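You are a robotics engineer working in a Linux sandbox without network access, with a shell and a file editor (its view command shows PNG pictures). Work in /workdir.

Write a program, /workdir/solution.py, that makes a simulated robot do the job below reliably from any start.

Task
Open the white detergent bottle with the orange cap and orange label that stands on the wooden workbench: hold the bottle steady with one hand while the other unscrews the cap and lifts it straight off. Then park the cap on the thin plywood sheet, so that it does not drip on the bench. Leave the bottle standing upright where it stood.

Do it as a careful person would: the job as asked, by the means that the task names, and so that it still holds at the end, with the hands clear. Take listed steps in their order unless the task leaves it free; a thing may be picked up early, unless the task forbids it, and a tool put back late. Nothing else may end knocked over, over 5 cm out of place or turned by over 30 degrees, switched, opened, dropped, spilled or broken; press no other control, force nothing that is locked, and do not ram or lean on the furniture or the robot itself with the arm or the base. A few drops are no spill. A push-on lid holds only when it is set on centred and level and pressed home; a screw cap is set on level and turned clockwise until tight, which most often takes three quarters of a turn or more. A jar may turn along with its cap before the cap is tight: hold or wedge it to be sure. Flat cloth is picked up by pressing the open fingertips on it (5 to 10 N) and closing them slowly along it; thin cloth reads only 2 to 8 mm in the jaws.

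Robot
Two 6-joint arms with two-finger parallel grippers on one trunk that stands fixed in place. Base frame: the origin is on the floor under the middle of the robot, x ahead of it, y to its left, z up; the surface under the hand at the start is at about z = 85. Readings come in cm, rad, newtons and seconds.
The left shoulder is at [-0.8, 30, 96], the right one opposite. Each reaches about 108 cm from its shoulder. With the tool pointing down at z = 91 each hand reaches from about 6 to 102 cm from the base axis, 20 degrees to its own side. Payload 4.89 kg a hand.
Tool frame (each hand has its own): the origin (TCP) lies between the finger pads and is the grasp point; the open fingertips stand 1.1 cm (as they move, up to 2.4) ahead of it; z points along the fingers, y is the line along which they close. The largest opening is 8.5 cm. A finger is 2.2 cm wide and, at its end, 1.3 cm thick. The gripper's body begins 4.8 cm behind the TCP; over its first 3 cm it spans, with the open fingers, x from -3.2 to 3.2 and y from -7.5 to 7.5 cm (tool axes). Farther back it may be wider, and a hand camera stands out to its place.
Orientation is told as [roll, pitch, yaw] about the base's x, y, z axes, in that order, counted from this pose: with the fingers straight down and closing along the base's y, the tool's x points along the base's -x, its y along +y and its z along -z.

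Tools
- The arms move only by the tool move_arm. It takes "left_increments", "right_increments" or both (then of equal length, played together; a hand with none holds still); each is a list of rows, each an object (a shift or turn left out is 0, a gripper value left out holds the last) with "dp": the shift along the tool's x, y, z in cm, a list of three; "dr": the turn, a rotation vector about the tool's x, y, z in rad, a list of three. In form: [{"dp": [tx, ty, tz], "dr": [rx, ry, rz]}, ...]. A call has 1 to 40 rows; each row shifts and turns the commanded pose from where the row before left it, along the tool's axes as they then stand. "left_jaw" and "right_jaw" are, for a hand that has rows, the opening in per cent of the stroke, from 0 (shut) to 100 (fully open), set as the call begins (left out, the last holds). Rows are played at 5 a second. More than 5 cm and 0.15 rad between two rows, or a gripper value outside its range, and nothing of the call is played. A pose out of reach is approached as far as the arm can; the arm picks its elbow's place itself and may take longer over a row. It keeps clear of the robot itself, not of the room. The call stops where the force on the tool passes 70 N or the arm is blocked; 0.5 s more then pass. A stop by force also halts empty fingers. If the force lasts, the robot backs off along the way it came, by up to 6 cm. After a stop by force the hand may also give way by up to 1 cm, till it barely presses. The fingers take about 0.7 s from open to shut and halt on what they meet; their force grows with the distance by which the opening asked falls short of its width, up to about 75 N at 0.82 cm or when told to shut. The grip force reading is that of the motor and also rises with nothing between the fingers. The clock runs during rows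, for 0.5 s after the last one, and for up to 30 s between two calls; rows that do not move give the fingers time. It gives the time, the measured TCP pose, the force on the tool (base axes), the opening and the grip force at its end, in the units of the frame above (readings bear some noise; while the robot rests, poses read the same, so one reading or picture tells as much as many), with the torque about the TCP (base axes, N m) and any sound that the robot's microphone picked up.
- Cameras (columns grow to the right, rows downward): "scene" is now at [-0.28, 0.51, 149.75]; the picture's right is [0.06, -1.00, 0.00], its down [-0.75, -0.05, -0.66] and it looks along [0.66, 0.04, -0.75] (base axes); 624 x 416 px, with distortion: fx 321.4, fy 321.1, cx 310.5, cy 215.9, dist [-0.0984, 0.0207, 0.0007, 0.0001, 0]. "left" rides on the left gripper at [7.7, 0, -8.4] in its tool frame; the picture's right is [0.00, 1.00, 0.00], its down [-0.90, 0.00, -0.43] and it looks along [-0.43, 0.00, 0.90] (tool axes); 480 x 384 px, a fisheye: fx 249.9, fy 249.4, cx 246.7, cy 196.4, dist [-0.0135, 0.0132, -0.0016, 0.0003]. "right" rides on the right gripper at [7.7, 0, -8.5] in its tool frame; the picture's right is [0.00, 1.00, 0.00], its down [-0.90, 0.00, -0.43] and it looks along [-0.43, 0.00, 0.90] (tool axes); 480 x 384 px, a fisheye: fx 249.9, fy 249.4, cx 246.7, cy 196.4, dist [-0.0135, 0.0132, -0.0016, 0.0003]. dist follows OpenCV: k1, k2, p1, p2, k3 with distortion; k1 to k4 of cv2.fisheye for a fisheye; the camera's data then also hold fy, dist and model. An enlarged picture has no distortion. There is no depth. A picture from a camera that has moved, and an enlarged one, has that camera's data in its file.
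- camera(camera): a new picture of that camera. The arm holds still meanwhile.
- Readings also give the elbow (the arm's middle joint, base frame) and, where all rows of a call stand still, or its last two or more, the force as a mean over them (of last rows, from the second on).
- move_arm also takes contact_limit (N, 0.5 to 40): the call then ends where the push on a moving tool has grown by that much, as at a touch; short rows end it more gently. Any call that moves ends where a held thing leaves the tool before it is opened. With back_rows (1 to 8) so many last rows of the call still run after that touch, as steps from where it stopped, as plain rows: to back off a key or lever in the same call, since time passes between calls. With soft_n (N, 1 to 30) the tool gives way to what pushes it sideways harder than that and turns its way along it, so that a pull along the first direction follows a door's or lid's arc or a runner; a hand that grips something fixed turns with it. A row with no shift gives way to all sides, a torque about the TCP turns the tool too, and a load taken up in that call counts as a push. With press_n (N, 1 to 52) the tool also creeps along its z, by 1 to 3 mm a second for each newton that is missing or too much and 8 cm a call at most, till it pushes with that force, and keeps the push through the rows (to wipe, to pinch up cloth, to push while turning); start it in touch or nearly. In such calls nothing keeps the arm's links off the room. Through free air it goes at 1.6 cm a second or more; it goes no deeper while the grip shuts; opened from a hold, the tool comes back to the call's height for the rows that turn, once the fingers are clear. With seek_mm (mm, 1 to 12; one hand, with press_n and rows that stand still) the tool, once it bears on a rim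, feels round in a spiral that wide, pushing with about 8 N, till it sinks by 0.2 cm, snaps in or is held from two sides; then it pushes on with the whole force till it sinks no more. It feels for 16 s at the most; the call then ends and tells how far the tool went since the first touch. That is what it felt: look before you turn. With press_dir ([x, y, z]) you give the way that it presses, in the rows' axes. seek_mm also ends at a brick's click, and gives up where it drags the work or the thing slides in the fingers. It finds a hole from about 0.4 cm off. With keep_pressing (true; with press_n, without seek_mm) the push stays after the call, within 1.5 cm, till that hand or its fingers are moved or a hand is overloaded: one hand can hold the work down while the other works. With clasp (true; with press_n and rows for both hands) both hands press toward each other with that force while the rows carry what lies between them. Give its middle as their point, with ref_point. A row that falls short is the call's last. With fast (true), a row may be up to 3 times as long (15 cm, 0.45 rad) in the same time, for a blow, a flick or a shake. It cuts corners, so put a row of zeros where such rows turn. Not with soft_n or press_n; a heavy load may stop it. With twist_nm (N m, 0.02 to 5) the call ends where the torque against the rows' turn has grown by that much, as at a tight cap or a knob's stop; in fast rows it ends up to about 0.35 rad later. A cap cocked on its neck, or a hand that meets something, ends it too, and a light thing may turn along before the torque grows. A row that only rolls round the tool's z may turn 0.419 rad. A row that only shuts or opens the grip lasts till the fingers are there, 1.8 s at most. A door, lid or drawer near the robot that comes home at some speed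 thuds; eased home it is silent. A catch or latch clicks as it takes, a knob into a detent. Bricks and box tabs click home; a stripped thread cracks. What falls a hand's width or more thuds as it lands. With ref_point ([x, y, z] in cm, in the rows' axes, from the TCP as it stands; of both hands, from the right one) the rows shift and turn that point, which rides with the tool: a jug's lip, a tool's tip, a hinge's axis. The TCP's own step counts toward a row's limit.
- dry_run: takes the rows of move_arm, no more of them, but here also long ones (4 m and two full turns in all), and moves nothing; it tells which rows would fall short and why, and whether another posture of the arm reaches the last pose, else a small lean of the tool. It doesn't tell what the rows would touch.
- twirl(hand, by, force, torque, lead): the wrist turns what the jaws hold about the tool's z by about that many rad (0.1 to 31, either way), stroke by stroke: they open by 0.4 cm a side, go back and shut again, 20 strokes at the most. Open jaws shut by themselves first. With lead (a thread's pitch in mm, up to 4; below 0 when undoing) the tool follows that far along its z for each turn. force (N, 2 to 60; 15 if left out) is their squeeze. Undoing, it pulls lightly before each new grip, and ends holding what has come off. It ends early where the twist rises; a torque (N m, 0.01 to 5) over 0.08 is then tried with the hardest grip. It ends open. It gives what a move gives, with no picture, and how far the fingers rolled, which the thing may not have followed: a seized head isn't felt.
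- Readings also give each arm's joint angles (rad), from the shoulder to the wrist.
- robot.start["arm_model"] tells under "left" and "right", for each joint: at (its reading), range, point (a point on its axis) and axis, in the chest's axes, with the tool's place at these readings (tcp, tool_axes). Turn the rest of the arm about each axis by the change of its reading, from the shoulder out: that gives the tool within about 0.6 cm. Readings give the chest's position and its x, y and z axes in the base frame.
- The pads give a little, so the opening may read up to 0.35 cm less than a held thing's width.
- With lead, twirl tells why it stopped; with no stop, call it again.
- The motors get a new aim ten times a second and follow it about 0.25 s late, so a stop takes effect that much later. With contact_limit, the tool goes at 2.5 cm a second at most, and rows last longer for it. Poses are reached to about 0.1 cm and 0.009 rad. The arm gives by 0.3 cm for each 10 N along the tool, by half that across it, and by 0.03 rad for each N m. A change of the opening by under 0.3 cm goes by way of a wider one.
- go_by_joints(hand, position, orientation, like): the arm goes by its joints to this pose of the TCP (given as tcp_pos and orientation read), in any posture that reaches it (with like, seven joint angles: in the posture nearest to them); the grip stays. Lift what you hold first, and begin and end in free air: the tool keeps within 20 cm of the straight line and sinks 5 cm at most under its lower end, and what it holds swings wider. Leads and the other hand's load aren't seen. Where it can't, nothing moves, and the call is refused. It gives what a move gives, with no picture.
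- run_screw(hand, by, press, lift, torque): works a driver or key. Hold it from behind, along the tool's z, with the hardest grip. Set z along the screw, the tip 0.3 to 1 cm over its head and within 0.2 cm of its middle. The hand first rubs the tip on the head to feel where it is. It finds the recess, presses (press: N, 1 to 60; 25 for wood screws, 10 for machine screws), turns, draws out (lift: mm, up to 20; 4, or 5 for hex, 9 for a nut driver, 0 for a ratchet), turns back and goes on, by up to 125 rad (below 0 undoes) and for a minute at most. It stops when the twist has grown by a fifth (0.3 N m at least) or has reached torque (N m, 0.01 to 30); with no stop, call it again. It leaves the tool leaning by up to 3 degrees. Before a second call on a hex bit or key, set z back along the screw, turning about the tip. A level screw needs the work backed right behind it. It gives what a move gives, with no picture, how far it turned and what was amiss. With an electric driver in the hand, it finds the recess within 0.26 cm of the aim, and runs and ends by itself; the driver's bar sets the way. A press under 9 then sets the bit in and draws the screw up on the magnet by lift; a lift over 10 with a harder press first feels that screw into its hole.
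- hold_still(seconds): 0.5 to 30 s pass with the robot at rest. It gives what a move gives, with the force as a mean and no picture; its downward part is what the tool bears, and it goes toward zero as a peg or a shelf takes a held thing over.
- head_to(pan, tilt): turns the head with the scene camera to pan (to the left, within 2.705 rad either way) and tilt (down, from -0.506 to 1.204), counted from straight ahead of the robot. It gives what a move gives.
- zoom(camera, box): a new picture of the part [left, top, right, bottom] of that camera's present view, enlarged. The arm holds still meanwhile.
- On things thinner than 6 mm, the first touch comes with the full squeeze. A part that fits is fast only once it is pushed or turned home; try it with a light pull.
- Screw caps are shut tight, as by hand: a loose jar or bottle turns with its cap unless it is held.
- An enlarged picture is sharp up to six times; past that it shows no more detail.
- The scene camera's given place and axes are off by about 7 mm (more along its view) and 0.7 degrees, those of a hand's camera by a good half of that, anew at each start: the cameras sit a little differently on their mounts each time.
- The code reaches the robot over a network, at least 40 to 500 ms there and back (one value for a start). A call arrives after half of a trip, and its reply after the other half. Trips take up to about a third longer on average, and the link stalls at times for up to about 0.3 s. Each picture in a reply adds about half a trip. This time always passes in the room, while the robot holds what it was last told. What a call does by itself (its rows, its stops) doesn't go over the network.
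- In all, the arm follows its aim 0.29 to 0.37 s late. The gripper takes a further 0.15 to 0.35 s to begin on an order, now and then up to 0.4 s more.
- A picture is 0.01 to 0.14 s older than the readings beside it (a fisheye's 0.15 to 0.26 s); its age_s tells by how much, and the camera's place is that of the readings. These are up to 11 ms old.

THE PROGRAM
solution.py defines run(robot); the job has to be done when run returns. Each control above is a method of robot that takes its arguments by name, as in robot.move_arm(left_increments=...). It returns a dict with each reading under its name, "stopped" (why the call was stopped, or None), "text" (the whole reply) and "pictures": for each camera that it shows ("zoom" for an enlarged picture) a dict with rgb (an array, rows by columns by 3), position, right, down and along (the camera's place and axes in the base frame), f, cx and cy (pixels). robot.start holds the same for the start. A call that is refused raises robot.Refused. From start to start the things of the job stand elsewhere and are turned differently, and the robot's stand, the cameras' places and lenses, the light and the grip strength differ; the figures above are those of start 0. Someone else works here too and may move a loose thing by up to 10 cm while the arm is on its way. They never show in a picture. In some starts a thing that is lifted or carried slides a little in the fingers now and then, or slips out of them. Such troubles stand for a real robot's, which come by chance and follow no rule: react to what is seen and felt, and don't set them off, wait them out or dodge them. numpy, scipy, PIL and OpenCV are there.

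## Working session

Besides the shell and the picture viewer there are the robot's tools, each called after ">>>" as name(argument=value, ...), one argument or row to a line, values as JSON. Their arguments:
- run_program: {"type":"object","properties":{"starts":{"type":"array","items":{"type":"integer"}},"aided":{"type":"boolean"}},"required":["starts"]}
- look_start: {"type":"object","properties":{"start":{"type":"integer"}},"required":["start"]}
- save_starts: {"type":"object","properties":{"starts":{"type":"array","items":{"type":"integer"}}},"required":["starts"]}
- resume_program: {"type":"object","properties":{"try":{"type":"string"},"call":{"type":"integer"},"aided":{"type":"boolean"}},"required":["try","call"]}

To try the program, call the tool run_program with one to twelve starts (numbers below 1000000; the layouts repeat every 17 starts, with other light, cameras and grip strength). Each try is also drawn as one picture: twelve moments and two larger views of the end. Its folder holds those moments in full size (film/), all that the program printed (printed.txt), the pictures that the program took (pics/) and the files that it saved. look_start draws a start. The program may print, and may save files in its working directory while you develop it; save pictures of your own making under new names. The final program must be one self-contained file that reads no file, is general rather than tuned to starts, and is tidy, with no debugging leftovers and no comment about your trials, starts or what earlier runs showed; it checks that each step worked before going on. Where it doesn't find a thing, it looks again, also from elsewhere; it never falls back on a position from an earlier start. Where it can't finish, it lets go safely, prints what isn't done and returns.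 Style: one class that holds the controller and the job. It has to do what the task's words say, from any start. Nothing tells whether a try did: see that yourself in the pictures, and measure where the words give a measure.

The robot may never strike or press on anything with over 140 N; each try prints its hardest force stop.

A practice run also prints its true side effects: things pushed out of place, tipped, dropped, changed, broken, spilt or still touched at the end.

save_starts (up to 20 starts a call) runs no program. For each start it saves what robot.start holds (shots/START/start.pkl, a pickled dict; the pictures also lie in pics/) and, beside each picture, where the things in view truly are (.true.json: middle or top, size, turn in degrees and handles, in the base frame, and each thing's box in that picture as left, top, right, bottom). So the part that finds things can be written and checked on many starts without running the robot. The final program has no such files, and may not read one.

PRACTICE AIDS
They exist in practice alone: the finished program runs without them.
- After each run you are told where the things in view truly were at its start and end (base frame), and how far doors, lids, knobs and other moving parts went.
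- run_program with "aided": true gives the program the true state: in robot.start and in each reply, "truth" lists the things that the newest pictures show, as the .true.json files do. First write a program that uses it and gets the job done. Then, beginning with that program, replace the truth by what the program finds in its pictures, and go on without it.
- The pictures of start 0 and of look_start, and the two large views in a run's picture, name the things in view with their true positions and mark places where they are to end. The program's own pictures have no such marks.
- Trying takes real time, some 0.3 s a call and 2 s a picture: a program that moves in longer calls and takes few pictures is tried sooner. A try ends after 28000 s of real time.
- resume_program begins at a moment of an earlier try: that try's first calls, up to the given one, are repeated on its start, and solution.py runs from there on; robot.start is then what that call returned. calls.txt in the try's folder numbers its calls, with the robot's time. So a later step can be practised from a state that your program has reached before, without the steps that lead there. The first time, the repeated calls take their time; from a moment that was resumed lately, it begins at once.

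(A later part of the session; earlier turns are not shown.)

```bash
cd /workdir; cat dev/sol.py; echo ------; cat dev/logwrap.py
```

```text
"""Unscrew the detergent bottle's cap with two hands and park it on the plywood sheet.

Lengths are in cm and angles in rad, in the base frame. A hand's pose is
[x, y, z, heading, pitch]: the fingers point along the heading, tilted down by
the pitch, and close along the level line across it.
"""
import cv2
import numpy as np
from scipy.ndimage import binary_fill_holes, maximum_filter1d, median_filter
from scipy.spatial.distance import cdist
from scipy.spatial.transform import Rotation

DBG = False
UP = np.array([0.0, 0.0, 1.0])
DOWN = np.pi / 2

# The things of the job.
BENCH_Z = 85.0
BODY_HALF_LENGTH, BODY_HALF_WIDTH = 5.0, 3.1
CAP_TOP, CAP_HEIGHT, CAP_RADIUS, THREAD_LEAD = BENCH_Z + 25.1, 2.4, 1.9, 0.07
SHEET_SIDE, SHEET_Z = 34.3, BENCH_Z + 0.3

# The robot.
HOLDER, CAPPER = "left", "right"
SIDE = {"left": 1, "right": -1}
UPPER_ARM, FOREARM, WRIST_IN, WRIST_OUT, TOOL = 42.5, 39.2, 13.4, 10.0, 24.2
HAND_CAMERA = np.array([7.7, 0.0, -8.4])
MAST = np.linspace([-6, 0, 80, 1.5], [-6, 0, 150, 1.5], 24)

# The grips.
HOLD_Z, HOLD_PITCH, HOLD_SHORT = BENCH_Z + 12.5, np.radians(20), 1.8
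CAP_PITCH, REACHING_PITCH = np.radians(70), np.radians(55)
CAP_OPENING, HOVER, STROKE = 70, 7.0, 2.8


# ---------------------------------------------------------------- geometry

def wrap(angle):
    return (angle + np.pi) % (2 * np.pi) - np.pi


def level(heading):
    return np.stack([np.cos(heading), np.sin(heading), np.zeros_like(heading)], -1)


def distance(a, b):
    return np.linalg.norm(a - b, axis=-1)


def tool_axes(pose):
    z = level(pose[3]) * np.cos(pose[4]) - UP * np.sin(pose[4])
    y = level(pose[3] + np.pi / 2)
    return np.column_stack([np.cross(y, z), y, z])


def between(poses, step, turn):
    """The path through `poses` in short steps, without its first pose."""
    path = []
    for a, b in zip(poses, poses[1:]):
        count = int(max(distance(a[:3], b[:3]) / step, distance(a[3:], b[3:]) / turn)) + 1
        path += list(np.linspace(a, b, count + 1)[1:])
    return path


def raised(pose, height):
    return pose + [0, 0, height, 0, 0]


def rest_pose(hand):
    return np.array([33.0, 42.0 * SIDE[hand], BENCH_Z + 42, 0.0, DOWN])


def lookout_pose(hand):
    return np.array([45.0, 28.0 * SIDE[hand], BENCH_Z + 42, -0.4 * SIDE[hand], 1.1])


def hold_pose(xy, heading, standoff=0.0, z=HOLD_Z):
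    """The hand round the body of the bottle at xy, or `standoff` short of that."""
    return np.array([*(xy - (HOLD_SHORT + standoff) * level(heading)[:2]), z, heading, HOLD_PITCH])


def cap_pose(xy, top, heading, pitch=CAP_PITCH):
    """The hand round a level cap whose top is at height `top`."""
    pose = np.array([*xy, top - 0.8, heading, pitch])
    pose[:3] -= 1.1 * tool_axes(pose)[:, 2]
    return pose


def view_pose(xy, heading):
    """The hand with its camera straight above the bottle at xy."""
    return np.array([*(xy + HAND_CAMERA[0] * level(heading)[:2]), CAP_TOP + HOVER, heading, DOWN])


def spheres(links):
    """Rows [x, y, z, radius] that fill links given as (end, end, radius)."""
    return np.vstack([np.linspace([*a, radius], [*b, radius], int(distance(a, b) / 3) + 2) for a, b, radius in links])


def bottle_spheres(xy, yaw):
    foot, along = np.array([*xy, BENCH_Z]), (BODY_HALF_LENGTH - BODY_HALF_WIDTH) * level(yaw)
    return spheres([(foot + along, foot + along + 16 * UP, 4), (foot - along, foot - along + 16 * UP, 4),
                    (foot + 16 * UP, foot + 22 * UP, 3.6)])


def arm_spheres(hand, base, pose):
    """The space that an arm takes up with its hand at `pose`; None where it does not reach with ease."""
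    side, axes = SIDE[hand], tool_axes(pose)
    fingers = axes[:, 2]
    wrist = pose[:3] - TOOL * fingers
    x, y, _ = wrist - base
    if np.hypot(x, y) < WRIST_IN + 5:
        return None
    swing = np.arctan2(y, x) + side * np.arcsin(WRIST_IN / np.hypot(x, y))
    outward, inward = level(swing), -side * level(swing + np.pi / 2)
    link = side * np.cross(inward, fingers)
    if np.linalg.norm(link) < 0.24:
        return None
    link /= np.linalg.norm(link)
    knuckle = wrist - WRIST_OUT * link
    forearm_end = knuckle - WRIST_IN * inward
    out, up = (forearm_end - base) @ outward, (forearm_end - base)[2]
    stretch = (out ** 2 + up ** 2 - UPPER_ARM ** 2 - FOREARM ** 2) / (2 * UPPER_ARM * FOREARM)
    roll = np.arctan2(np.cross(axes[:, 0], link) @ fingers, -link @ axes[:, 0])
    if not -0.92 < stretch < 0.94 or abs(roll) > 2.95:
        return None
    lean = np.arctan2(out, up) - np.arctan2(FOREARM * np.sqrt(1 - stretch ** 2), UPPER_ARM + FOREARM * stretch)
    elbow = base + UPPER_ARM * (outward * np.sin(lean) + UP * np.cos(lean))
    gripper = [((0, 0, -26), (0, 0, -16), 5.3), ((0, 0, -16), (0, 0, -8), 4.2), ((0, -5.5, -5), (0, 5.5, -5), 2.2),
               ((0, 5, -3), (0, 5, 0), 1.1), ((0, -5, -3), (0, -5, 0), 1.1), ((0, 0, 0), (0, 0, 1), 2.4),
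               ((-4.5, 0, -8.5), HAND_CAMERA, 2.5)]
    return spheres([(base - 16 * UP, base, 7.5), (base, base + 15 * inward, 7.2),
                    (base + 13.8 * inward, elbow + 13.8 * inward, 6.7), (elbow + 15 * inward, elbow, 7),
                    (elbow, forearm_end, 5.5), (forearm_end - 2 * inward, knuckle, 5.3), (knuckle - 2 * link, wrist, 5.3)]
                   + [(pose[:3] + axes @ a, pose[:3] + axes @ b, radius) for a, b, radius in gripper])


# ---------------------------------------------------------------- vision

def project(picture, points):
    """The pixels at which points of the base frame appear."""
    rays = points - picture["position"]
    depth = np.maximum(rays @ picture["along"], 1e-3)
    x, y = rays @ picture["right"] / depth, rays @ picture["down"] / depth
    r = np.hypot(x, y) + 1e-9
    k = picture.get("dist")
    if k is None:
        scale = 1.0
    elif picture.get("model") == "fisheye":
        angle = np.arctan(r)
        scale = angle * np.polyval([*k[::-1], 1], angle ** 2) / r
    else:
        scale = np.polyval([k[4], k[1], k[0], 1], np.minimum(r ** 2, 3))
    return np.stack([picture["cx"] + picture["f"] * scale * x,
                     picture["cy"] + picture.get("fy", picture["f"]) * scale * y], -1)


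def tones(picture):
    """A function that gives redness, yellowness and brightness (as logarithms) at a grid of points; NaN out of view."""
    red, green, blue = cv2.split(np.log(cv2.GaussianBlur(picture["rgb"].astype(np.float32), (0, 0), 0.6) + 8))
    image = np.dstack([red - green, red - blue, green])

    def at(points):
        pixels = np.clip(project(picture, points), -9, 9999).astype(np.float32)
        return cv2.remap(image, pixels, None, cv2.INTER_LINEAR, borderValue=(np.nan,) * 4)
    return at


def grid(centre, half, step, z):
    offsets = np.arange(-half, half + step / 2, step)
    x, y = np.meshgrid(centre[0] + offsets, centre[1] + offsets, indexing="ij")
    return np.dstack([x, y, np.full_like(x, z)])


def brush(size, step):
    return cv2.getStructuringElement(cv2.MORPH_ELLIPSE, (int(size / step) | 1,) * 2)


def plan_view(picture, centre, half, step, z):
    """A level plane seen from above: its points, their tones less those usual round them, and where it is out of view."""
    plane = grid(centre, half, step, z)
    view = tones(picture)(plane)
    unseen = np.isnan(view[..., 0])
    view[unseen] = 0 if unseen.all() else np.median(view[~unseen], 0)
    skip = int(2 / step)
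    usual = cv2.resize(median_filter(view[::skip, ::skip], (11, 11, 1)), unseen.shape)
    return plane, view - usual, unseen


def find_capped_bottle(picture):
    """Where an orange cap stands on a white shoulder at the bottle's height, or None."""
    at = tones(picture)
    feet = grid((65, 0), 70, 0.4, BENCH_Z)
    feet = feet[np.abs(feet[:, 0, 0] - 65) < 35]
    across = np.cross(feet - picture["position"], UP)
    across /= np.linalg.norm(across, axis=-1, keepdims=True) + 1e-9

    def probe(*spots):
        return np.array([at(feet + aside * across + height * UP) for aside, height in spots])
    cap = probe((0, 23), (0, 25), (-1.1, 24), (1.1, 24)).mean(0)
    around = probe((-3.1, 24), (3.1, 24), (-2.4, 28), (2.4, 28), (0, 29.5)).max(0)
    shoulder = probe((0, 19), (-1.3, 16.5), (1.3, 16.5), (0, 14.5)).max(0)
    wood = np.fmax(*probe((-8, 7), (8, 7)))
    orange, white = (cap - around)[..., 0], (wood - shoulder)[..., 1]
    score = cv2.GaussianBlur(np.nan_to_num(np.minimum(orange, white) + 0.2 * orange, nan=-1), (0, 0), 1.5)
    if DBG: print('%.2f'%score.max(), orange.flat[score.argmax()].round(2), white.flat[score.argmax()].round(2), end=' ')
    return feet.reshape(-1, 3)[score.argmax(), :2] if score.max() > 0.18 else None


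def bottle_stands(picture, xy):
    """Whether a white shoulder and neck rise above the bench near xy."""
    at = tones(picture)
    wood = np.median(at(grid(xy, 15, 1, BENCH_Z))[..., 1])
    column = np.array([at(grid(xy, 4, 0.5, BENCH_Z + height))[..., 1] for height in (15, 17, 19, 21)])
    return bool((column.max(0) < wood - 0.15).any())


def find_cap_rim(picture, near):
    """Middle and apparent radius of the cap on the bottle, seen from above; the radius is NaN unless it is round."""
    at = tones(picture)
    plane, view, _ = plan_view(picture, near, 18, 0.2, CAP_TOP - 0.2)
    r = np.linalg.norm(grid((0, 0), 3, 0.2, 0), axis=-1)
    disc, ring = r < CAP_RADIUS, (r > 2.2) & (r <= 3)
    match = cv2.filter2D(view[..., 0].copy(), -1, disc / disc.sum() - ring / ring.sum())
    if match.max() < 0.12:
        return None
    middle = plane.reshape(-1, 3)[match.argmax()]
    spokes = level(np.linspace(0, 2 * np.pi, 60, endpoint=False))
    radii = np.arange(1.3, 2.8, 0.02)
    terms = np.column_stack([spokes[:, :2], np.ones(len(spokes))])
    for _ in range(3):
        redness = np.nan_to_num(at(middle + spokes[:, None] * radii[:, None])[..., 0])
        edge = radii[4 + (redness[:, :-8] - redness[:, 8:]).argmax(1)]
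        weight = np.ones(len(edge))
        for _ in range(6):
            fit = np.linalg.lstsq(terms * weight[:, None], edge * weight, rcond=None)[0]
            miss = np.abs(terms @ fit - edge)
            weight = 1 / np.hypot(1, miss / 0.05)
        middle = middle + [*fit[:2], 0]
    return middle[:2], fit[2] if np.mean(miss < 0.1) > 0.7 else np.nan


def find_body_yaw(pictures, middles):
    """The direction of the oval body's long axis, from pictures taken above the cap, or None."""
    angles = np.radians(np.r_[-50:51:4, 130:231:4])
    outline = (np.abs(np.cos(angles) / BODY_HALF_LENGTH) ** 2.5 + np.abs(np.sin(angles) / BODY_HALF_WIDTH) ** 2.5) ** -0.4
    yaws = np.radians(np.arange(180.0))
    spokes = level(yaws[:, None] + angles)
    score = np.zeros(len(yaws))
    for picture, middle in zip(pictures, middles):
        at, fits = tones(picture), []
        for centre in grid(middle, 0.45, 0.15, BENCH_Z + 16).reshape(-1, 3):
            for size in (0.97, 1.0, 1.03):
                inside, outside = (at(centre + spokes * (size * outline + d)[:, None]) for d in (-0.15, 0.15))
                jump = np.nan_to_num(outside - inside)
                fits.append((jump[..., 1].clip(-0.15, 0.15) + 0.3 * np.abs(jump[..., 2]).clip(0, 0.2)).mean(1))
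        score += np.max(fits, 0) / len(pictures)
    return yaws[score.argmax()] if score.max() > 0.1 else None


def find_caps(picture, near, half, step, floor):
    """Orange patches shaped like the cap lying at height `floor`, best first: (xy, share of its border that is bare)."""
    eye, z = picture["position"], floor + CAP_HEIGHT / 2
    plane, view, _ = plan_view(picture, near, half, step, z)
    orange = binary_fill_holes(view[..., 0] > 0.22).astype(np.uint8)
    count, labels = cv2.connectedComponents(cv2.morphologyEx(orange, cv2.MORPH_OPEN, brush(1.6, step)))
    found = []
    for label in range(1, count):
        patch = labels == label
        xy = plane[patch].mean(0)[:2]
        shear = (xy - eye[:2]) / (eye[2] - z) * CAP_HEIGHT / 2
        shape = np.min([distance(plane[..., :2], xy + t * shear) for t in np.linspace(-1, 1, 7)], 0) < CAP_RADIUS
        overlap = (patch & shape).sum() / (patch | shape).sum()
        inner, outer = (cv2.dilate(patch.astype(np.uint8), brush(size, step)) for size in (2, 4))
        if overlap > 0.45 and patch.sum() < 1.4 * shape.sum():
            found.append((overlap, xy, np.mean(np.abs(view[outer > inner, 1]) < 0.2)))
    return [cap[1:] for cap in sorted(found, key=lambda cap: -cap[0])]


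def bench_view(picture, centre, half, step):
    """A plan view of the bench, and where something other than wood shows in it."""
    plane, view, unseen = plan_view(picture, centre, half, step, SHEET_Z)
    odd = (np.abs(view) > (0.1, 0.2, 0.3)).any(-1) | unseen
    return plane, view, cv2.morphologyEx(odd.astype(np.uint8), cv2.MORPH_OPEN, brush(0.8, step))


def find_sheet(picture, centre, half, step):
    """The square of smooth wood with four straight edges: its middle, its turn and its lead over any other place."""
    def blur(image, size):
        return cv2.GaussianBlur(image, (0, 0), size / step)

    def mean(image, rows, columns):
        return cv2.blur(image, (int(columns / step) | 1, int(rows / step) | 1))
    plane, view, clutter = bench_view(picture, centre, half + 30, step)
    bare = 1.0 - cv2.dilate(clutter, brush(3, step))
    grain = np.abs(blur(view, 0.3) - blur(view, 1.2)).sum(-1).clip(0, 0.06) * bare
    layers = np.dstack([blur(view, 0.25), grain, bare, plane[..., :2]]).astype(np.float32)
    reach, inner = round(SHEET_SIDE / 2 / step), SHEET_SIDE - 4
    guesses = []
    for turn in range(0, 90, 2):
        rotation = cv2.getRotationMatrix2D(((len(view) - 1) / 2,) * 2, -turn, 1)
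        turned = cv2.warpAffine(layers, rotation, clutter.shape, borderMode=cv2.BORDER_REPLICATE)
        colour, grain, bare, xy = turned[..., :3], turned[..., 3], turned[..., 4], turned[..., 5:]
        edges = []
        for axis, span in enumerate(((0, inner), (inner, 0))):
            slope = (np.gradient(colour, axis=axis) / step).clip(-0.04, 0.04) * bare[..., None]
            line = cv2.dilate(np.abs(mean(slope, *span)).sum(-1), brush(2, step))
            edges += [np.roll(line, side * reach, axis) for side in (-1, 1)]
        share = mean(bare, inner, inner)
        roughness = (mean(grain, inner, inner) + 0.001) / (share + 0.01)
        score = np.log(np.array(edges) + 0.002).mean(0) - 1.5 * np.log(roughness)
        score[(np.abs(xy - centre).max(-1) > half) | (share < 0.55)] = 0
        for _ in range(2):
            middle = xy.reshape(-1, 2)[score.argmax()]
            guesses.append((score.max(), middle, np.radians(turn)))
            score[distance(xy, middle) < 8] = 0
    best, middle, turn = max(guesses, key=lambda guess: guess[0])
    rival = max((score for score, other, _ in guesses if distance(other, middle) > 8), default=best)
    return middle, turn, best - rival


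def inset(sheet, xy):
    """How far xy lies inside the sheet's edges."""
    middle, turn = sheet
    return SHEET_SIDE / 2 - np.abs((xy - middle) @ level(turn + np.array([0, np.pi / 2]))[:, :2].T).max(-1)
< truncated lines 326-539 >
...mera, lookout_pose(camera))
            found = finder(camera, self.look(camera))
            if camera != "scene":
                self.go(camera, rest_pose(camera))
            if found is not None:
                return found
        return None

    def see_sheet(self, camera, picture):
        """Find the sheet, make sure of it in an enlarged picture, and note its free spots."""
        guess = find_sheet(picture, np.array([85.0, 0.0]), 45, 0.4)[0]
        pixels = project(picture, grid(guess, 32, 8, SHEET_Z)).reshape(-1, 2).clip(0, picture["rgb"].shape[1::-1])
        if np.ptp(pixels, axis=0).min() < 40:
            return None
        closer = self.look(camera, [int(v) for v in (*pixels.min(0), *pixels.max(0))])
        *sheet, lead = find_sheet(closer, guess, 15, 0.25)
        if lead < 0.45:
            return None
        self.sheet, self.spots = sheet, free_spots(closer, sheet)
        return sheet

    def see_loose_cap(self, camera, picture):
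        """Where the cap lies on the bench, with the sheet found anew by the same camera."""
        for xy, bare in find_caps(picture, (75, 0), 65, 0.25, BENCH_Z):
            if bare > 0.6 and xy[0] > 30 and all(distance(xy, lead) > 5 for lead in self.false_leads):
                return xy if self.see_sheet(camera, picture) else None
        return None

    def cap_below(self, near, floor):
        """Where the hovering cap hand sees the cap, or None."""
        caps = [xy for xy, _ in find_caps(self.look(CAPPER), near, 14, 0.1, floor) if distance(xy, near) < 9]
        return caps[0] if caps else None

    def survey(self, xy):
        """Measure the bottle's place and turn from above. Returns whether that worked.

        The camera looks from two sides, which shows up the error of its mounting,
        and then from the first again, which shows whether the bottle has stayed put.
        """
        for _ in range(6):
            azimuth = self.azimuth(CAPPER, xy)
            reachable = (s for s in (1.9, 2.2, 1.5) if self.fits(CAPPER, [view_pose(xy, azimuth + a) for a in (s, -s)]))
            spread = next(reachable, None)
            if spread is None:
                return False
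            headings = azimuth + spread * np.array([1, -1, 1])
            pictures, middles, radii = [], [], []
            for heading in headings:
                self.go(CAPPER, view_pose(xy, heading))
                pictures.append(self.look(CAPPER))
                rim = find_cap_rim(pictures[-1], xy)
                if rim is None:
                    return False
                middles.append(rim[0])
                radii.append(rim[1])
                if distance(rim[0], xy) > (1.0 if len(middles) == 1 else 3.5):
                    break
            if len(middles) == 3 and distance(middles[0], middles[2]) < 0.2:
                break
            xy = middles[-1]
        else:
            return False
        yaw = find_body_yaw(pictures[1:], middles[1:])
        if yaw is None or not abs(np.mean(radii) - CAP_RADIUS) < 0.25:
            return False
        seen, turns = np.array(middles[1:]) @ [1, 1j], np.exp(1j * headings[1:])
        error = (seen[1] - seen[0]) / (turns[1] - turns[0]) * turns[1]
        height = (pictures[-1]["position"][2] - CAP_TOP) * (CAP_RADIUS / np.mean(radii) - 1)
        self.camera_shift += self.measured(CAPPER)[1].T @ [-error.real, -error.imag, height]
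        self.xy, self.yaw = middles[-1] - [error.real, error.imag], yaw
        return True

    # -- holding the bottle

    def take_hold(self):
        """Grip the bottle's body. Returns where the cap hand waits, and its stroke."""
        for _ in range(6):
            self.go(CAPPER, rest_pose(CAPPER))
            xy = self.search(lambda camera, picture: find_capped_bottle(picture))
            if xy is None:
                raise RuntimeError("the bottle was not found")
            if not self.survey(xy):
                continue
            self.open_jaw(CAPPER, CAP_OPENING)
            for way, wait, stroke in self.plans(self.yaw):
                self.go(CAPPER, wait)
                trial = self.robot.dry_run(**{HOLDER + "_increments": self.rows(HOLDER, way)})
                if not any("fall short" in key for key in trial):
                    if self.close_in(way):
                        return wait, stroke
                    self.back_out()
                    break
            else:
                self.turn_within_reach()
        raise RuntimeError("the bottle could not be held")

    def close_in(self, way):
        """Follow `way` in short legs while the other hand's camera checks that the bottle stays put, then grip."""
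        floor = CAP_TOP - CAP_HEIGHT
        first = self.cap_below(self.xy, floor)
        if first is None or distance(first, self.xy) > 1.0:
            return False
        self.trail = [rest_pose(HOLDER)]
        path = between(way, 1.5, 0.1)
        for leg in [way[:1]] + [path[k:k + 5] for k in range(0, len(path), 5)]:
            if self.move(HOLDER, *leg, **({"contact_limit": 3} if leg[-1][2] < CAP_TOP + 5 else {})):
                return False
            self.trail += leg
            seen = self.cap_below(self.xy, floor)
            if seen is None or distance(seen, first) > 0.5:
                return False
        self.set_jaw(HOLDER, 0)
        seen = self.cap_below(self.xy, floor)
        if not self.holds_bottle() or seen is None or distance(seen, first) > 1.2:
            return False
        self.xy = self.xy + seen - first
        return True

    def back_out(self):
        """Open the holding hand and take it back the way it came."""
        if self.trail:
            self.open_jaw(HOLDER, 100)
            self.go(HOLDER, *self.trail[::-1])
            self.trail = []

    def turn_within_reach(self):
        """Turn the closed bottle where it stands, until the holding hand can get at its narrow side."""
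        for angle in np.radians([15, -15, 25, -25, 40, -40, 55, -55, 70, -70, 90]):
            if next(self.plans(self.yaw + angle, margins=[2.5]), None):
                self.turn_bottle(angle, CAP_TOP)
                return
        raise RuntimeError("the bottle is out of the holding hand's reach")

    def turn_bottle(self, angle, top):
        headings = self.azimuth(CAPPER, self.xy) + np.linspace(-angle / 2, angle / 2, 12)
        arc = [cap_pose(self.xy, top, heading) for heading in headings]
        self.go(CAPPER, raised(arc[0], HOVER))
        if not self.move(CAPPER, arc[0], step=0.5, contact_limit=3):
            self.set_jaw(CAPPER, 0)
            if self.holds_cap():
                self.go(CAPPER, *arc, turn=0.05)
                self.turned += angle
                self.yaw += angle
        self.let_go_and_rise()

    # -- the cap

    def let_go_and_rise(self):
        self.open_jaw(CAPPER, CAP_OPENING)
        pose = self.pose(CAPPER)
        height = (CAP_TOP if pose[2] > BENCH_Z + 10 else SHEET_Z + CAP_HEIGHT) + HOVER
        self.go(CAPPER, raised(pose, max(0, height - pose[2])), step=1)

    def unscrew(self, first, last):
        """Turn the cap stroke by stroke, rising with the thread, until it follows a light pull; then lift it off."""
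        top = CAP_TOP
        self.go(CAPPER, cap_pose(self.xy, top + HOVER, first))
        self.go(CAPPER, cap_pose(self.xy, top, first), step=0.5, contact_limit=5)
        for _ in range(int(4 * np.pi / (last - first)) + 1):
            arc = [cap_pose(self.xy, top + THREAD_LEAD * a, first + a) for a in np.arange(0, last - first + 0.01, 0.1)]
            self.go(CAPPER, arc[0])
            self.set_jaw(CAPPER, 0)
            if not (self.holds_cap() and self.holds_bottle()):
                raise RuntimeError("a hand has lost its grip")
            self.go(CAPPER, *arc[1:6], turn=0.04)
            self.go(CAPPER, *arc[6:])
            top = min(top + THREAD_LEAD * (last - first), CAP_TOP + 0.5)
            turned = self.pose(CAPPER)
            self.go(CAPPER, raised(turned, 0.7), step=0.2)
            self.call("hold_still", seconds=0.5)
            if self.holds_cap() and self.now[CAPPER + "_force"][2] > -3:
                caught = self.move(CAPPER, raised(turned, HOVER - 0.5), step=0.5, contact_limit=8)
                if not caught or not self.holds_cap():
                    self.cap_off = True
                    return
            if not self.holds_cap():
                self.open_jaw(CAPPER, CAP_OPENING)
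            self.go(CAPPER, turned, step=0.5)
            self.open_jaw(CAPPER, CAP_OPENING)
            self.go(CAPPER, *arc[::-1], turn=0.14)
        raise RuntimeError("the cap does not come off")

    def open_bottle(self):
        self.cap_off = False
        wait, stroke = self.take_hold()
        self.unscrew(*stroke)
        if not self.holds_cap():
            self.let_go_and_rise()
        self.go(CAPPER, wait)
        self.back_out()

    def set_cap_down(self):
        """Carry the cap just above the bench, so that it cannot fall far, and lower it until it touches the sheet."""
        grip = self.parking_pose()
        reason = self.move(CAPPER, *self.route(raised(grip, 2.5), low=True), step=1.6)
        if not reason:
            self.move(CAPPER, raised(grip, -1.2), step=0.25, contact_limit=3)
        if not self.holds_cap():
            print("The cap slipped out of the fingers.")
        elif reason or self.pose(CAPPER)[2] > grip[2] + 2:
            raise RuntimeError("the cap could not be brought down to the sheet")

    def pick_cap_up(self, xy):
        grip = self.grip_at(xy)
        if grip is not None:
            self.go(CAPPER, *self.route(raised(grip, HOVER)), step=1.6)
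            for _ in range(4):
                seen = self.cap_below(xy, SHEET_Z)
                grip = None if seen is None else self.grip_at(seen)
                if grip is None:
                    break
                if distance(seen, xy) < 0.4:
                    self.open_jaw(CAPPER, 90)
                    self.move(CAPPER, grip, step=0.5, contact_limit=3)
                    self.set_jaw(CAPPER, 0)
                    self.move(CAPPER, raised(self.pose(CAPPER), 2.5), step=0.5)
                    return
                xy = seen
                self.go(CAPPER, *self.route(raised(grip, HOVER)), step=1.6)
        self.false_leads.append(xy)

    def park_cap(self):
        """Set the cap on the sheet and look; wherever else it ends up, fetch it and try again."""
        for _ in range(8):
            if self.holds_cap():
                self.set_cap_down()
            self.let_go_and_rise()
            self.go(CAPPER, *self.route(rest_pose(CAPPER)))
            xy = self.search(self.see_loose_cap)
            if xy is None:
                if self.search(lambda camera, picture: find_capped_bottle(picture)) is None:
                    raise RuntimeError("the cap is nowhere to be seen or out of reach")
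                self.open_bottle()
            elif inset(self.sheet, xy) > CAP_RADIUS + 1:
                self.cap_parked = True
                return
            else:
                self.pick_cap_up(xy)
        raise RuntimeError("the cap does not stay on the sheet")

    # -- the whole

    def finish(self):
        """Undo any large turn of the bottle and check that it stands where it stood."""
        if abs(self.turned) > np.radians(26):
            self.turn_bottle(-self.turned, CAP_TOP - 0.3)
            self.go(CAPPER, rest_pose(CAPPER))
        if not self.search(lambda camera, picture: bottle_stands(picture, self.xy) or None):
            raise RuntimeError("the bottle is not seen standing in its place")

    def let_go_safely(self):
        """Set down a loose cap that is still in the hand, open both hands and take them clear."""
        if self.cap_off and self.holds_cap():
            pose = self.pose(CAPPER)
            self.move(CAPPER, raised(pose, BENCH_Z + 1.5 - pose[2]), step=0.5, contact_limit=3)
        for step in (self.let_go_and_rise, self.back_out):
            try:
                step()
            except (RuntimeError, self.robot.Refused) as trouble:
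                print(f"While letting go: {trouble}.")

    def run(self):
        try:
            for hand in SIDE:
                pose = self.pose(hand)
                self.go(hand, raised(pose, rest_pose(hand)[2] - pose[2]), rest_pose(hand))
            if self.search(self.see_sheet) is None:
                raise RuntimeError("the plywood sheet was not found")
            self.open_bottle()
            self.park_cap()
            self.finish()
            print("Done: the cap lies on the sheet and the open bottle stands in its place.")
        except (RuntimeError, self.robot.Refused) as trouble:
            self.let_go_safely()
            steps = (("opening the bottle", self.cap_off), ("parking the cap on the sheet", self.cap_parked),
                     ("the last check of the bottle", False))
            print(f"Stopped because {trouble}. Not done: {', '.join(name for name, done in steps if not done)}.")


def run(robot):
    Job(robot).run()
------


import pickle
_shots = []
def _out(*a):
    np.set_printoptions(suppress=True, precision=2, linewidth=200)
    print(*a, file=open('log.txt', 'a'))
def _wrap(name, show):
    inner = getattr(Job, name)
    def f(self, *a, **k):
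        r = inner(self, *a, **k)
        show(self, r, *a, **k)
        return r
    setattr(Job, name, f)
def _state(self, h):
    r = self.now
    return (h, 't', r['time_s'], self.pose(h), 'F', r[h + '_force'], 'Mz', r[h + '_moment'][2], 'gap', r[h + '_finger_gap'], r[h + '_finger_force'])
def _look(self, r, camera, box=None):
    import sys
    T = {t['name']: t for t in self.now.get('truth', [])}
    _shots.append(dict(r, tag=sys._getframe(2).f_code.co_name, cam=camera, box=box, truth=T, pose=self.pose('right')))
    if T: _out('   truth', *[(n[:3], T[n]['centre'], T[n]['yaw'], T[n]['tilt']) for n in ('detergent bottle', 'lid') if n in T])
_wrap('move', lambda self, r, h, *p, **k: _out(*_state(self, h), 'err %.2f' % distance(p[-1][:3], self.pose(h)[:3]), r, 'heard' in self.now['text'] and self.now['text'].split('heard')[1][:30] or ''))
_wrap('set_jaw', lambda self, r, h, o: _out(*_state(self, h), 'jaw', o))
_wrap('look', _look)
_wrap('survey', lambda self, r, xy: _out('SURVEY', r, xy, self.xy, self.yaw and np.degrees(self.yaw), self.camera_shift))
_wrap('cap_below', lambda self, r, *a: _out('CAP BELOW', r))
_wrap('see_sheet', lambda self, r, c, p: _out('SHEET', c, r))
_wrap('see_loose_cap', lambda self, r, c, p: _out('LOOSE', c, r, r is not None and inset(self.sheet, r)))
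_wrap('parking_pose', lambda self, r: _out('PARK', r, inset(self.sheet, r[:2])))
_wrap('close_in', lambda self, r, way: _out('CLOSE IN', r, self.xy))
_fs = find_sheet
def find_sheet(*a):
    r = _fs(*a); _out('find_sheet', r); return r
def run(robot):
    try:
        Job(robot).run()
    finally:
        pickle.dump(_shots, open('shots.pkl', 'wb'))
```

```bash
cd /workdir; sed -n 322,545p dev/sol.py
```

```text
    """How far xy lies inside the sheet's edges."""
    middle, turn = sheet
    return SHEET_SIDE / 2 - np.abs((xy - middle) @ level(turn + np.array([0, np.pi / 2]))[:, :2].T).max(-1)


def free_spots(picture, sheet):
    """Rows [x, y, room]: places on the sheet, and how far they are from its edges and from what lies on it."""
    plane, _, clutter = bench_view(picture, sheet[0], 30, 0.25)
    room = np.minimum(0.25 * cv2.distanceTransform(1 - clutter, cv2.DIST_L2, 5), inset(sheet, plane[..., :2]))
    spots = np.dstack([plane[..., :2], room])[::4, ::4].reshape(-1, 3)
    return spots[spots[:, 2] > 4]


# ---------------------------------------------------------------- the job

class Job:
    def __init__(self, robot):
        self.robot = robot
        self.now = dict(robot.start)
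        chest = np.array(robot.start["chest position"], float)
        self.base = {hand: chest + robot.start["arm_model"][hand]["point"][0] for hand in SIDE}
        self.camera_shift = np.zeros(3)     # correction to the cap hand's camera place, in tool axes
        self.xy = self.yaw = None           # the bottle
        self.turned = 0.0                   # how far the bottle has been turned to get a grip on it
        self.sheet = self.spots = None
        self.trail = []                     # the holding hand's way in, kept for backing out
        self.false_leads = []               # orange patches that turned out not to be the cap
        self.cap_off = self.cap_parked = False

    # -- readings and moves

    def call(self, name, **arguments):
        reply = getattr(self.robot, name)(**arguments)
        self.now.update(reply)
        return reply

    def gap(self, hand):
        return self.now[hand + "_finger_gap"]

    def measured(self, hand):
        axes = Rotation.from_euler("xyz", self.now[hand + "_orientation"]).as_matrix() * [-1, 1, -1]
        return np.array(self.now[hand + "_tcp_pos"], float), axes

    def pose(self, hand):
        place, axes = self.measured(hand)
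        joints = self.now[hand + "_joint angles"]
        wound = SIDE[hand] * (joints[6] - joints[0])
        heading = wound + wrap(np.arctan2(-axes[0, 1], axes[1, 1]) - wound)
        return np.array([*place, heading, np.arctan2(-axes[2, 2], axes[:, 2] @ level(heading))])

    def rows(self, hand, poses):
        place, axes = self.measured(hand)
        rows = []
        for pose in poses:
            aim = tool_axes(pose)
            rows.append({"dp": (axes.T @ (pose[:3] - place)).tolist(),
                         "dr": Rotation.from_matrix(axes.T @ aim).as_rotvec().tolist()})
            place, axes = pose[:3], aim
        return rows

    def move(self, hand, *poses, step=3.0, turn=0.13, **options):
        """Move a hand through poses. Returns None on arrival, else why it did not arrive."""
        rows = self.rows(hand, between([self.pose(hand), *poses], step, turn))
        for first in range(0, len(rows), 40):
            stopped = self.call("move_arm", **{hand + "_increments": rows[first:first + 40]}, **options)["stopped"]
            if stopped:
                return stopped
        miss = self.pose(hand) - poses[-1]
        return "it fell short" if np.linalg.norm(miss[:3]) > 1.5 or np.linalg.norm(miss[3:]) > 0.2 else None

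    def go(self, hand, *poses, **options):
        """A move that has to arrive. It carries on if it is cut short by the cap slipping out."""
        had_cap = self.holds_cap()
        reason = self.move(hand, *poses, **options)
        if reason and had_cap and not self.holds_cap():
            reason = self.move(hand, *poses[distance(np.array(poses), self.pose(hand)).argmin():], **options)
        if reason:
            raise RuntimeError(f"the {hand} hand was held up ({reason})")

    def set_jaw(self, hand, opening):
        self.call("move_arm", **{hand + "_increments": [{}], hand + "_jaw": opening})

    def open_jaw(self, hand, opening):
        for _ in range(3):
            self.set_jaw(hand, opening)
            if self.gap(hand) > 0.085 * opening - 0.5:
                return
        raise RuntimeError(f"the {hand} hand does not open")

    def holds_cap(self):
        return 1.8 < self.gap(CAPPER) < 5

    def holds_bottle(self):
        return abs(self.gap(HOLDER) - 2 * BODY_HALF_WIDTH) < 0.6

    # -- planning

    def azimuth(self, hand, xy):
        return np.arctan2(xy[1] - self.base[hand][1], xy[0] - self.base[hand][0])

    def fits(self, hand, poses, obstacles=MAST, margin=2.0):
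        for pose in poses:
            arm = arm_spheres(hand, self.base[hand], pose)
            if arm is None or (cdist(arm[:, :3], obstacles[:, :3]) - arm[:, 3:] - obstacles[:, 3]).min() < margin:
                return False
        return True

    def robot_with(self, hand, pose):
        return np.vstack([arm_spheres(hand, self.base[hand], pose), MAST])

    def surroundings(self):
        """What the cap hand has to keep clear of while the other hand rests."""
        return np.vstack([self.robot_with(HOLDER, rest_pose(HOLDER)), bottle_spheres(self.xy, self.yaw)])

    def free_headings(self, obstacles, margin):
        """The longest run of headings in which the cap hand can grip the cap and lift it."""
        best, run = [], []
        for heading in self.azimuth(CAPPER, self.xy) + np.linspace(-2.2, 2.2, 45):
            grip = cap_pose(self.xy, CAP_TOP, heading)
            run = run + [heading] if self.fits(CAPPER, [grip, raised(grip, HOVER)], obstacles, margin) else []
            best = max(best, run, key=len)
        return best

    def way_in(self, heading, obstacles, margin):
        """The holding hand's way: down beside the bottle, round to its narrow side, then straight in."""
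        direct = self.azimuth(HOLDER, self.xy)
        arc, standoff = [], 14.0
        for h in np.linspace(direct, heading, int(abs(heading - direct) / 0.1) + 2):
            least = 2.5 + 5 * abs(np.sin(h - heading))
            while standoff >= least and not self.fits(
                    HOLDER, (hold_pose(self.xy, h, share * standoff) for share in (1, 0.5, 0)), obstacles, margin):
                standoff -= 0.5
            if standoff < least:
                return None
            arc.append(hold_pose(self.xy, h, standoff))
        for standoff in (20, 16, 24, 12, 28):
            high = hold_pose(self.xy, direct, standoff, CAP_TOP + 11)
            if self.fits(HOLDER, between([arc[0], high], 5, 1), obstacles, margin):
                return [high, *arc, hold_pose(self.xy, heading)]
        return None

    def plans(self, yaw, margins=(4.0, 2.5, 1.5)):
        """Ways to hold the bottle, roomiest first: (way in, where the cap hand waits, first and last heading of a stroke)."""
        direct = self.azimuth(HOLDER, self.xy)
        for margin in margins:
            for heading in direct + np.array(sorted(wrap(yaw + np.array([0, np.pi]) - direct), key=abs)):
                hold = hold_pose(self.xy, heading)
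                if not self.fits(HOLDER, [hold]):
                    continue
                free = self.free_headings(self.robot_with(HOLDER, hold), min(margin, 2.0))
                if len(free) < 9:
                    continue
                span = min(STROKE, free[-1] - free[0])
                first = np.clip(self.azimuth(CAPPER, self.xy) - span / 2, free[0], free[-1] - span)
                options = []
                for waiting in (first + span, *np.linspace(free[-1], free[0], 5)):
                    wait = cap_pose(self.xy, CAP_TOP + HOVER, waiting)
                    way = self.way_in(heading, self.robot_with(CAPPER, wait), margin)
                    if way:
                        options.append((way, wait, (first, first + span)))
                yield from sorted(options, key=lambda option: -min(10, distance(option[0][-2][:2], self.xy)))

    def grip_at(self, xy, pitches=(CAP_PITCH, REACHING_PITCH)):
        """A pose for taking or leaving the cap at xy with the whole arm clear of the bottle, or None."""
        obstacles = self.surroundings()
        for pitch in pitches:
            for aside in sorted(np.linspace(-2.1, 2.1, 15), key=abs):
                grip = cap_pose(xy, SHEET_Z + CAP_HEIGHT, self.azimuth(CAPPER, xy) + aside, pitch)
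                if self.fits(CAPPER, [grip, raised(grip, HOVER)], obstacles):
                    return grip
        return None

    def parking_pose(self):
        """The roomiest spot on the sheet that the cap hand reaches, if it can be without tilting the cap."""
        merit = np.minimum(self.spots[:, 2], 9) - 0.05 * distance(self.spots[:, :2], self.base[CAPPER][:2])
        spots = self.spots[np.argsort(-merit)]
        for room, pitch in ((7, CAP_PITCH), (4, REACHING_PITCH), (4, CAP_PITCH)):
            for spot in spots[spots[:, 2] > room]:
                grip = self.grip_at(spot[:2], [pitch])
                if grip is not None:
                    return grip
        raise RuntimeError("no free spot on the sheet is in reach")

    def route(self, goal, low=False):
        """The cap hand's straight way to `goal` (if `low`, at the goal's height), raised where the bottle is in the way."""
        obstacles = self.surroundings()
        path = np.array(between([self.pose(CAPPER), goal], 1.5, 0.1))
        if low:
            path[:, 2] = goal[2]
        for pose in path:
            while not self.fits(CAPPER, [pose], obstacles, 1.5):
                pose[2] += 1
                if pose[2] > CAP_TOP + 20:
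                    raise RuntimeError("there is no clear way past the bottle")
        path[:, 2] = maximum_filter1d(path[:, 2], 3)
        return [*path, goal]

    # -- looking

    def look(self, camera, box=None):
        if box is None:
            picture = dict(self.call("camera", camera=camera)["pictures"][camera])
        else:
            picture = dict(self.call("zoom", camera=camera, box=box)["pictures"]["zoom"])
        for key in ("position", "right", "down", "along"):
            picture[key] = np.array(picture[key], float)
        if camera == CAPPER:
            picture["position"] += self.measured(CAPPER)[1] @ self.camera_shift
        return picture

    def search(self, finder):
        """With both hands at rest, look from one place after another until finder(camera, picture) gives something."""
        for camera, pan in (("scene", 0.0), (HOLDER, None), (CAPPER, None), ("scene", -0.6), ("scene", 0.6)):
            if camera == "scene":
                self.call("head_to", pan=pan, tilt=0.68)
            else:
                self.go(camera, lookout_pose(camera))
            found = finder(camera, self.look(camera))
            if camera != "scene":
                self.go(camera, rest_pose(camera))
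            if found is not None:
                return found
        return None
```

```bash
cd /workdir; sed -i '/^DBG = False$/d; /if DBG: print/d' dev/sol.py; sed -i 's/if bare > 0.6 and xy\[0\] > 30 and/if bare > 0.7 and 30 < xy[0] < 112 and/' dev/sol.py; grep -n "bare > 0.7" dev/sol.py; cat dev/sol.py dev/logwrap.py > solution.py; python -c "import ast;ast.parse(open('solution.py').read())"
```

```text
560:            if bare > 0.7 and 30 < xy[0] < 112 and all(distance(xy, lead) > 5 for lead in self.false_leads):
```

>>> run_program(
  starts=[0],
  aided=true,
)

```text
start 0: the program ran to its end; ended at 173 s after 70 calls; force stops 0; side effects: none; picture: runs/012_start0/film.png
truly, at the start (base frame, cm): detergent bottle middle [59.9, -26.6, 97.4], turned -65.0 degrees; lid middle [59.9, -26.6, 108.9], turned -65.0 degrees; plywood sheet middle [91.3, 20.7, 85.1], turned -74.0 degrees
truly, at the end (base frame, cm): detergent bottle middle [60.1, -26.6, 97.4], turned -64.0 degrees; lid middle [82.4, 13.5, 86.5], turned -169.0 degrees; plywood sheet middle [91.3, 20.7, 85.1], turned -74.0 degrees
truly, parts that move: claw finger slides from 0 (shut) to 17 (open) mm: 0 at the start, 0 to 0 on the way, 0 at the end; wrist link turns from -90 (shut) to 90 (open) degrees: 0 at the start, 0 to 0 on the way, 0 at the end; forearm link turns from -75 (shut) to 105 (open) degrees: -0 at the start, -0 to -0 on the way, -0 at the end; upper arm link turns from -90 (shut) to 90 (open) degrees: -0 at the start, -0 to -0 on the way, -0 at the end; arm power switch slides from 0 (shut) to 14 (open) mm: 0 at the start, 0 to 0 on the way, 0 at the end; curl key slides from 0 (shut) to 2 (open) mm: -0 at the start, -0 to -0 on the way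, -0 at the end; home key slides from 0 (shut) to 2 (open) mm: -0 at the start, -0 to -0 on the way, -0 at the end; turn dial turns from -70 (shut) to 70 (open) degrees: 0 at the start, 0 to 0 on the way, 0 at the end
Done: the cap lies on the sheet and the open bottle stands in its place.
```

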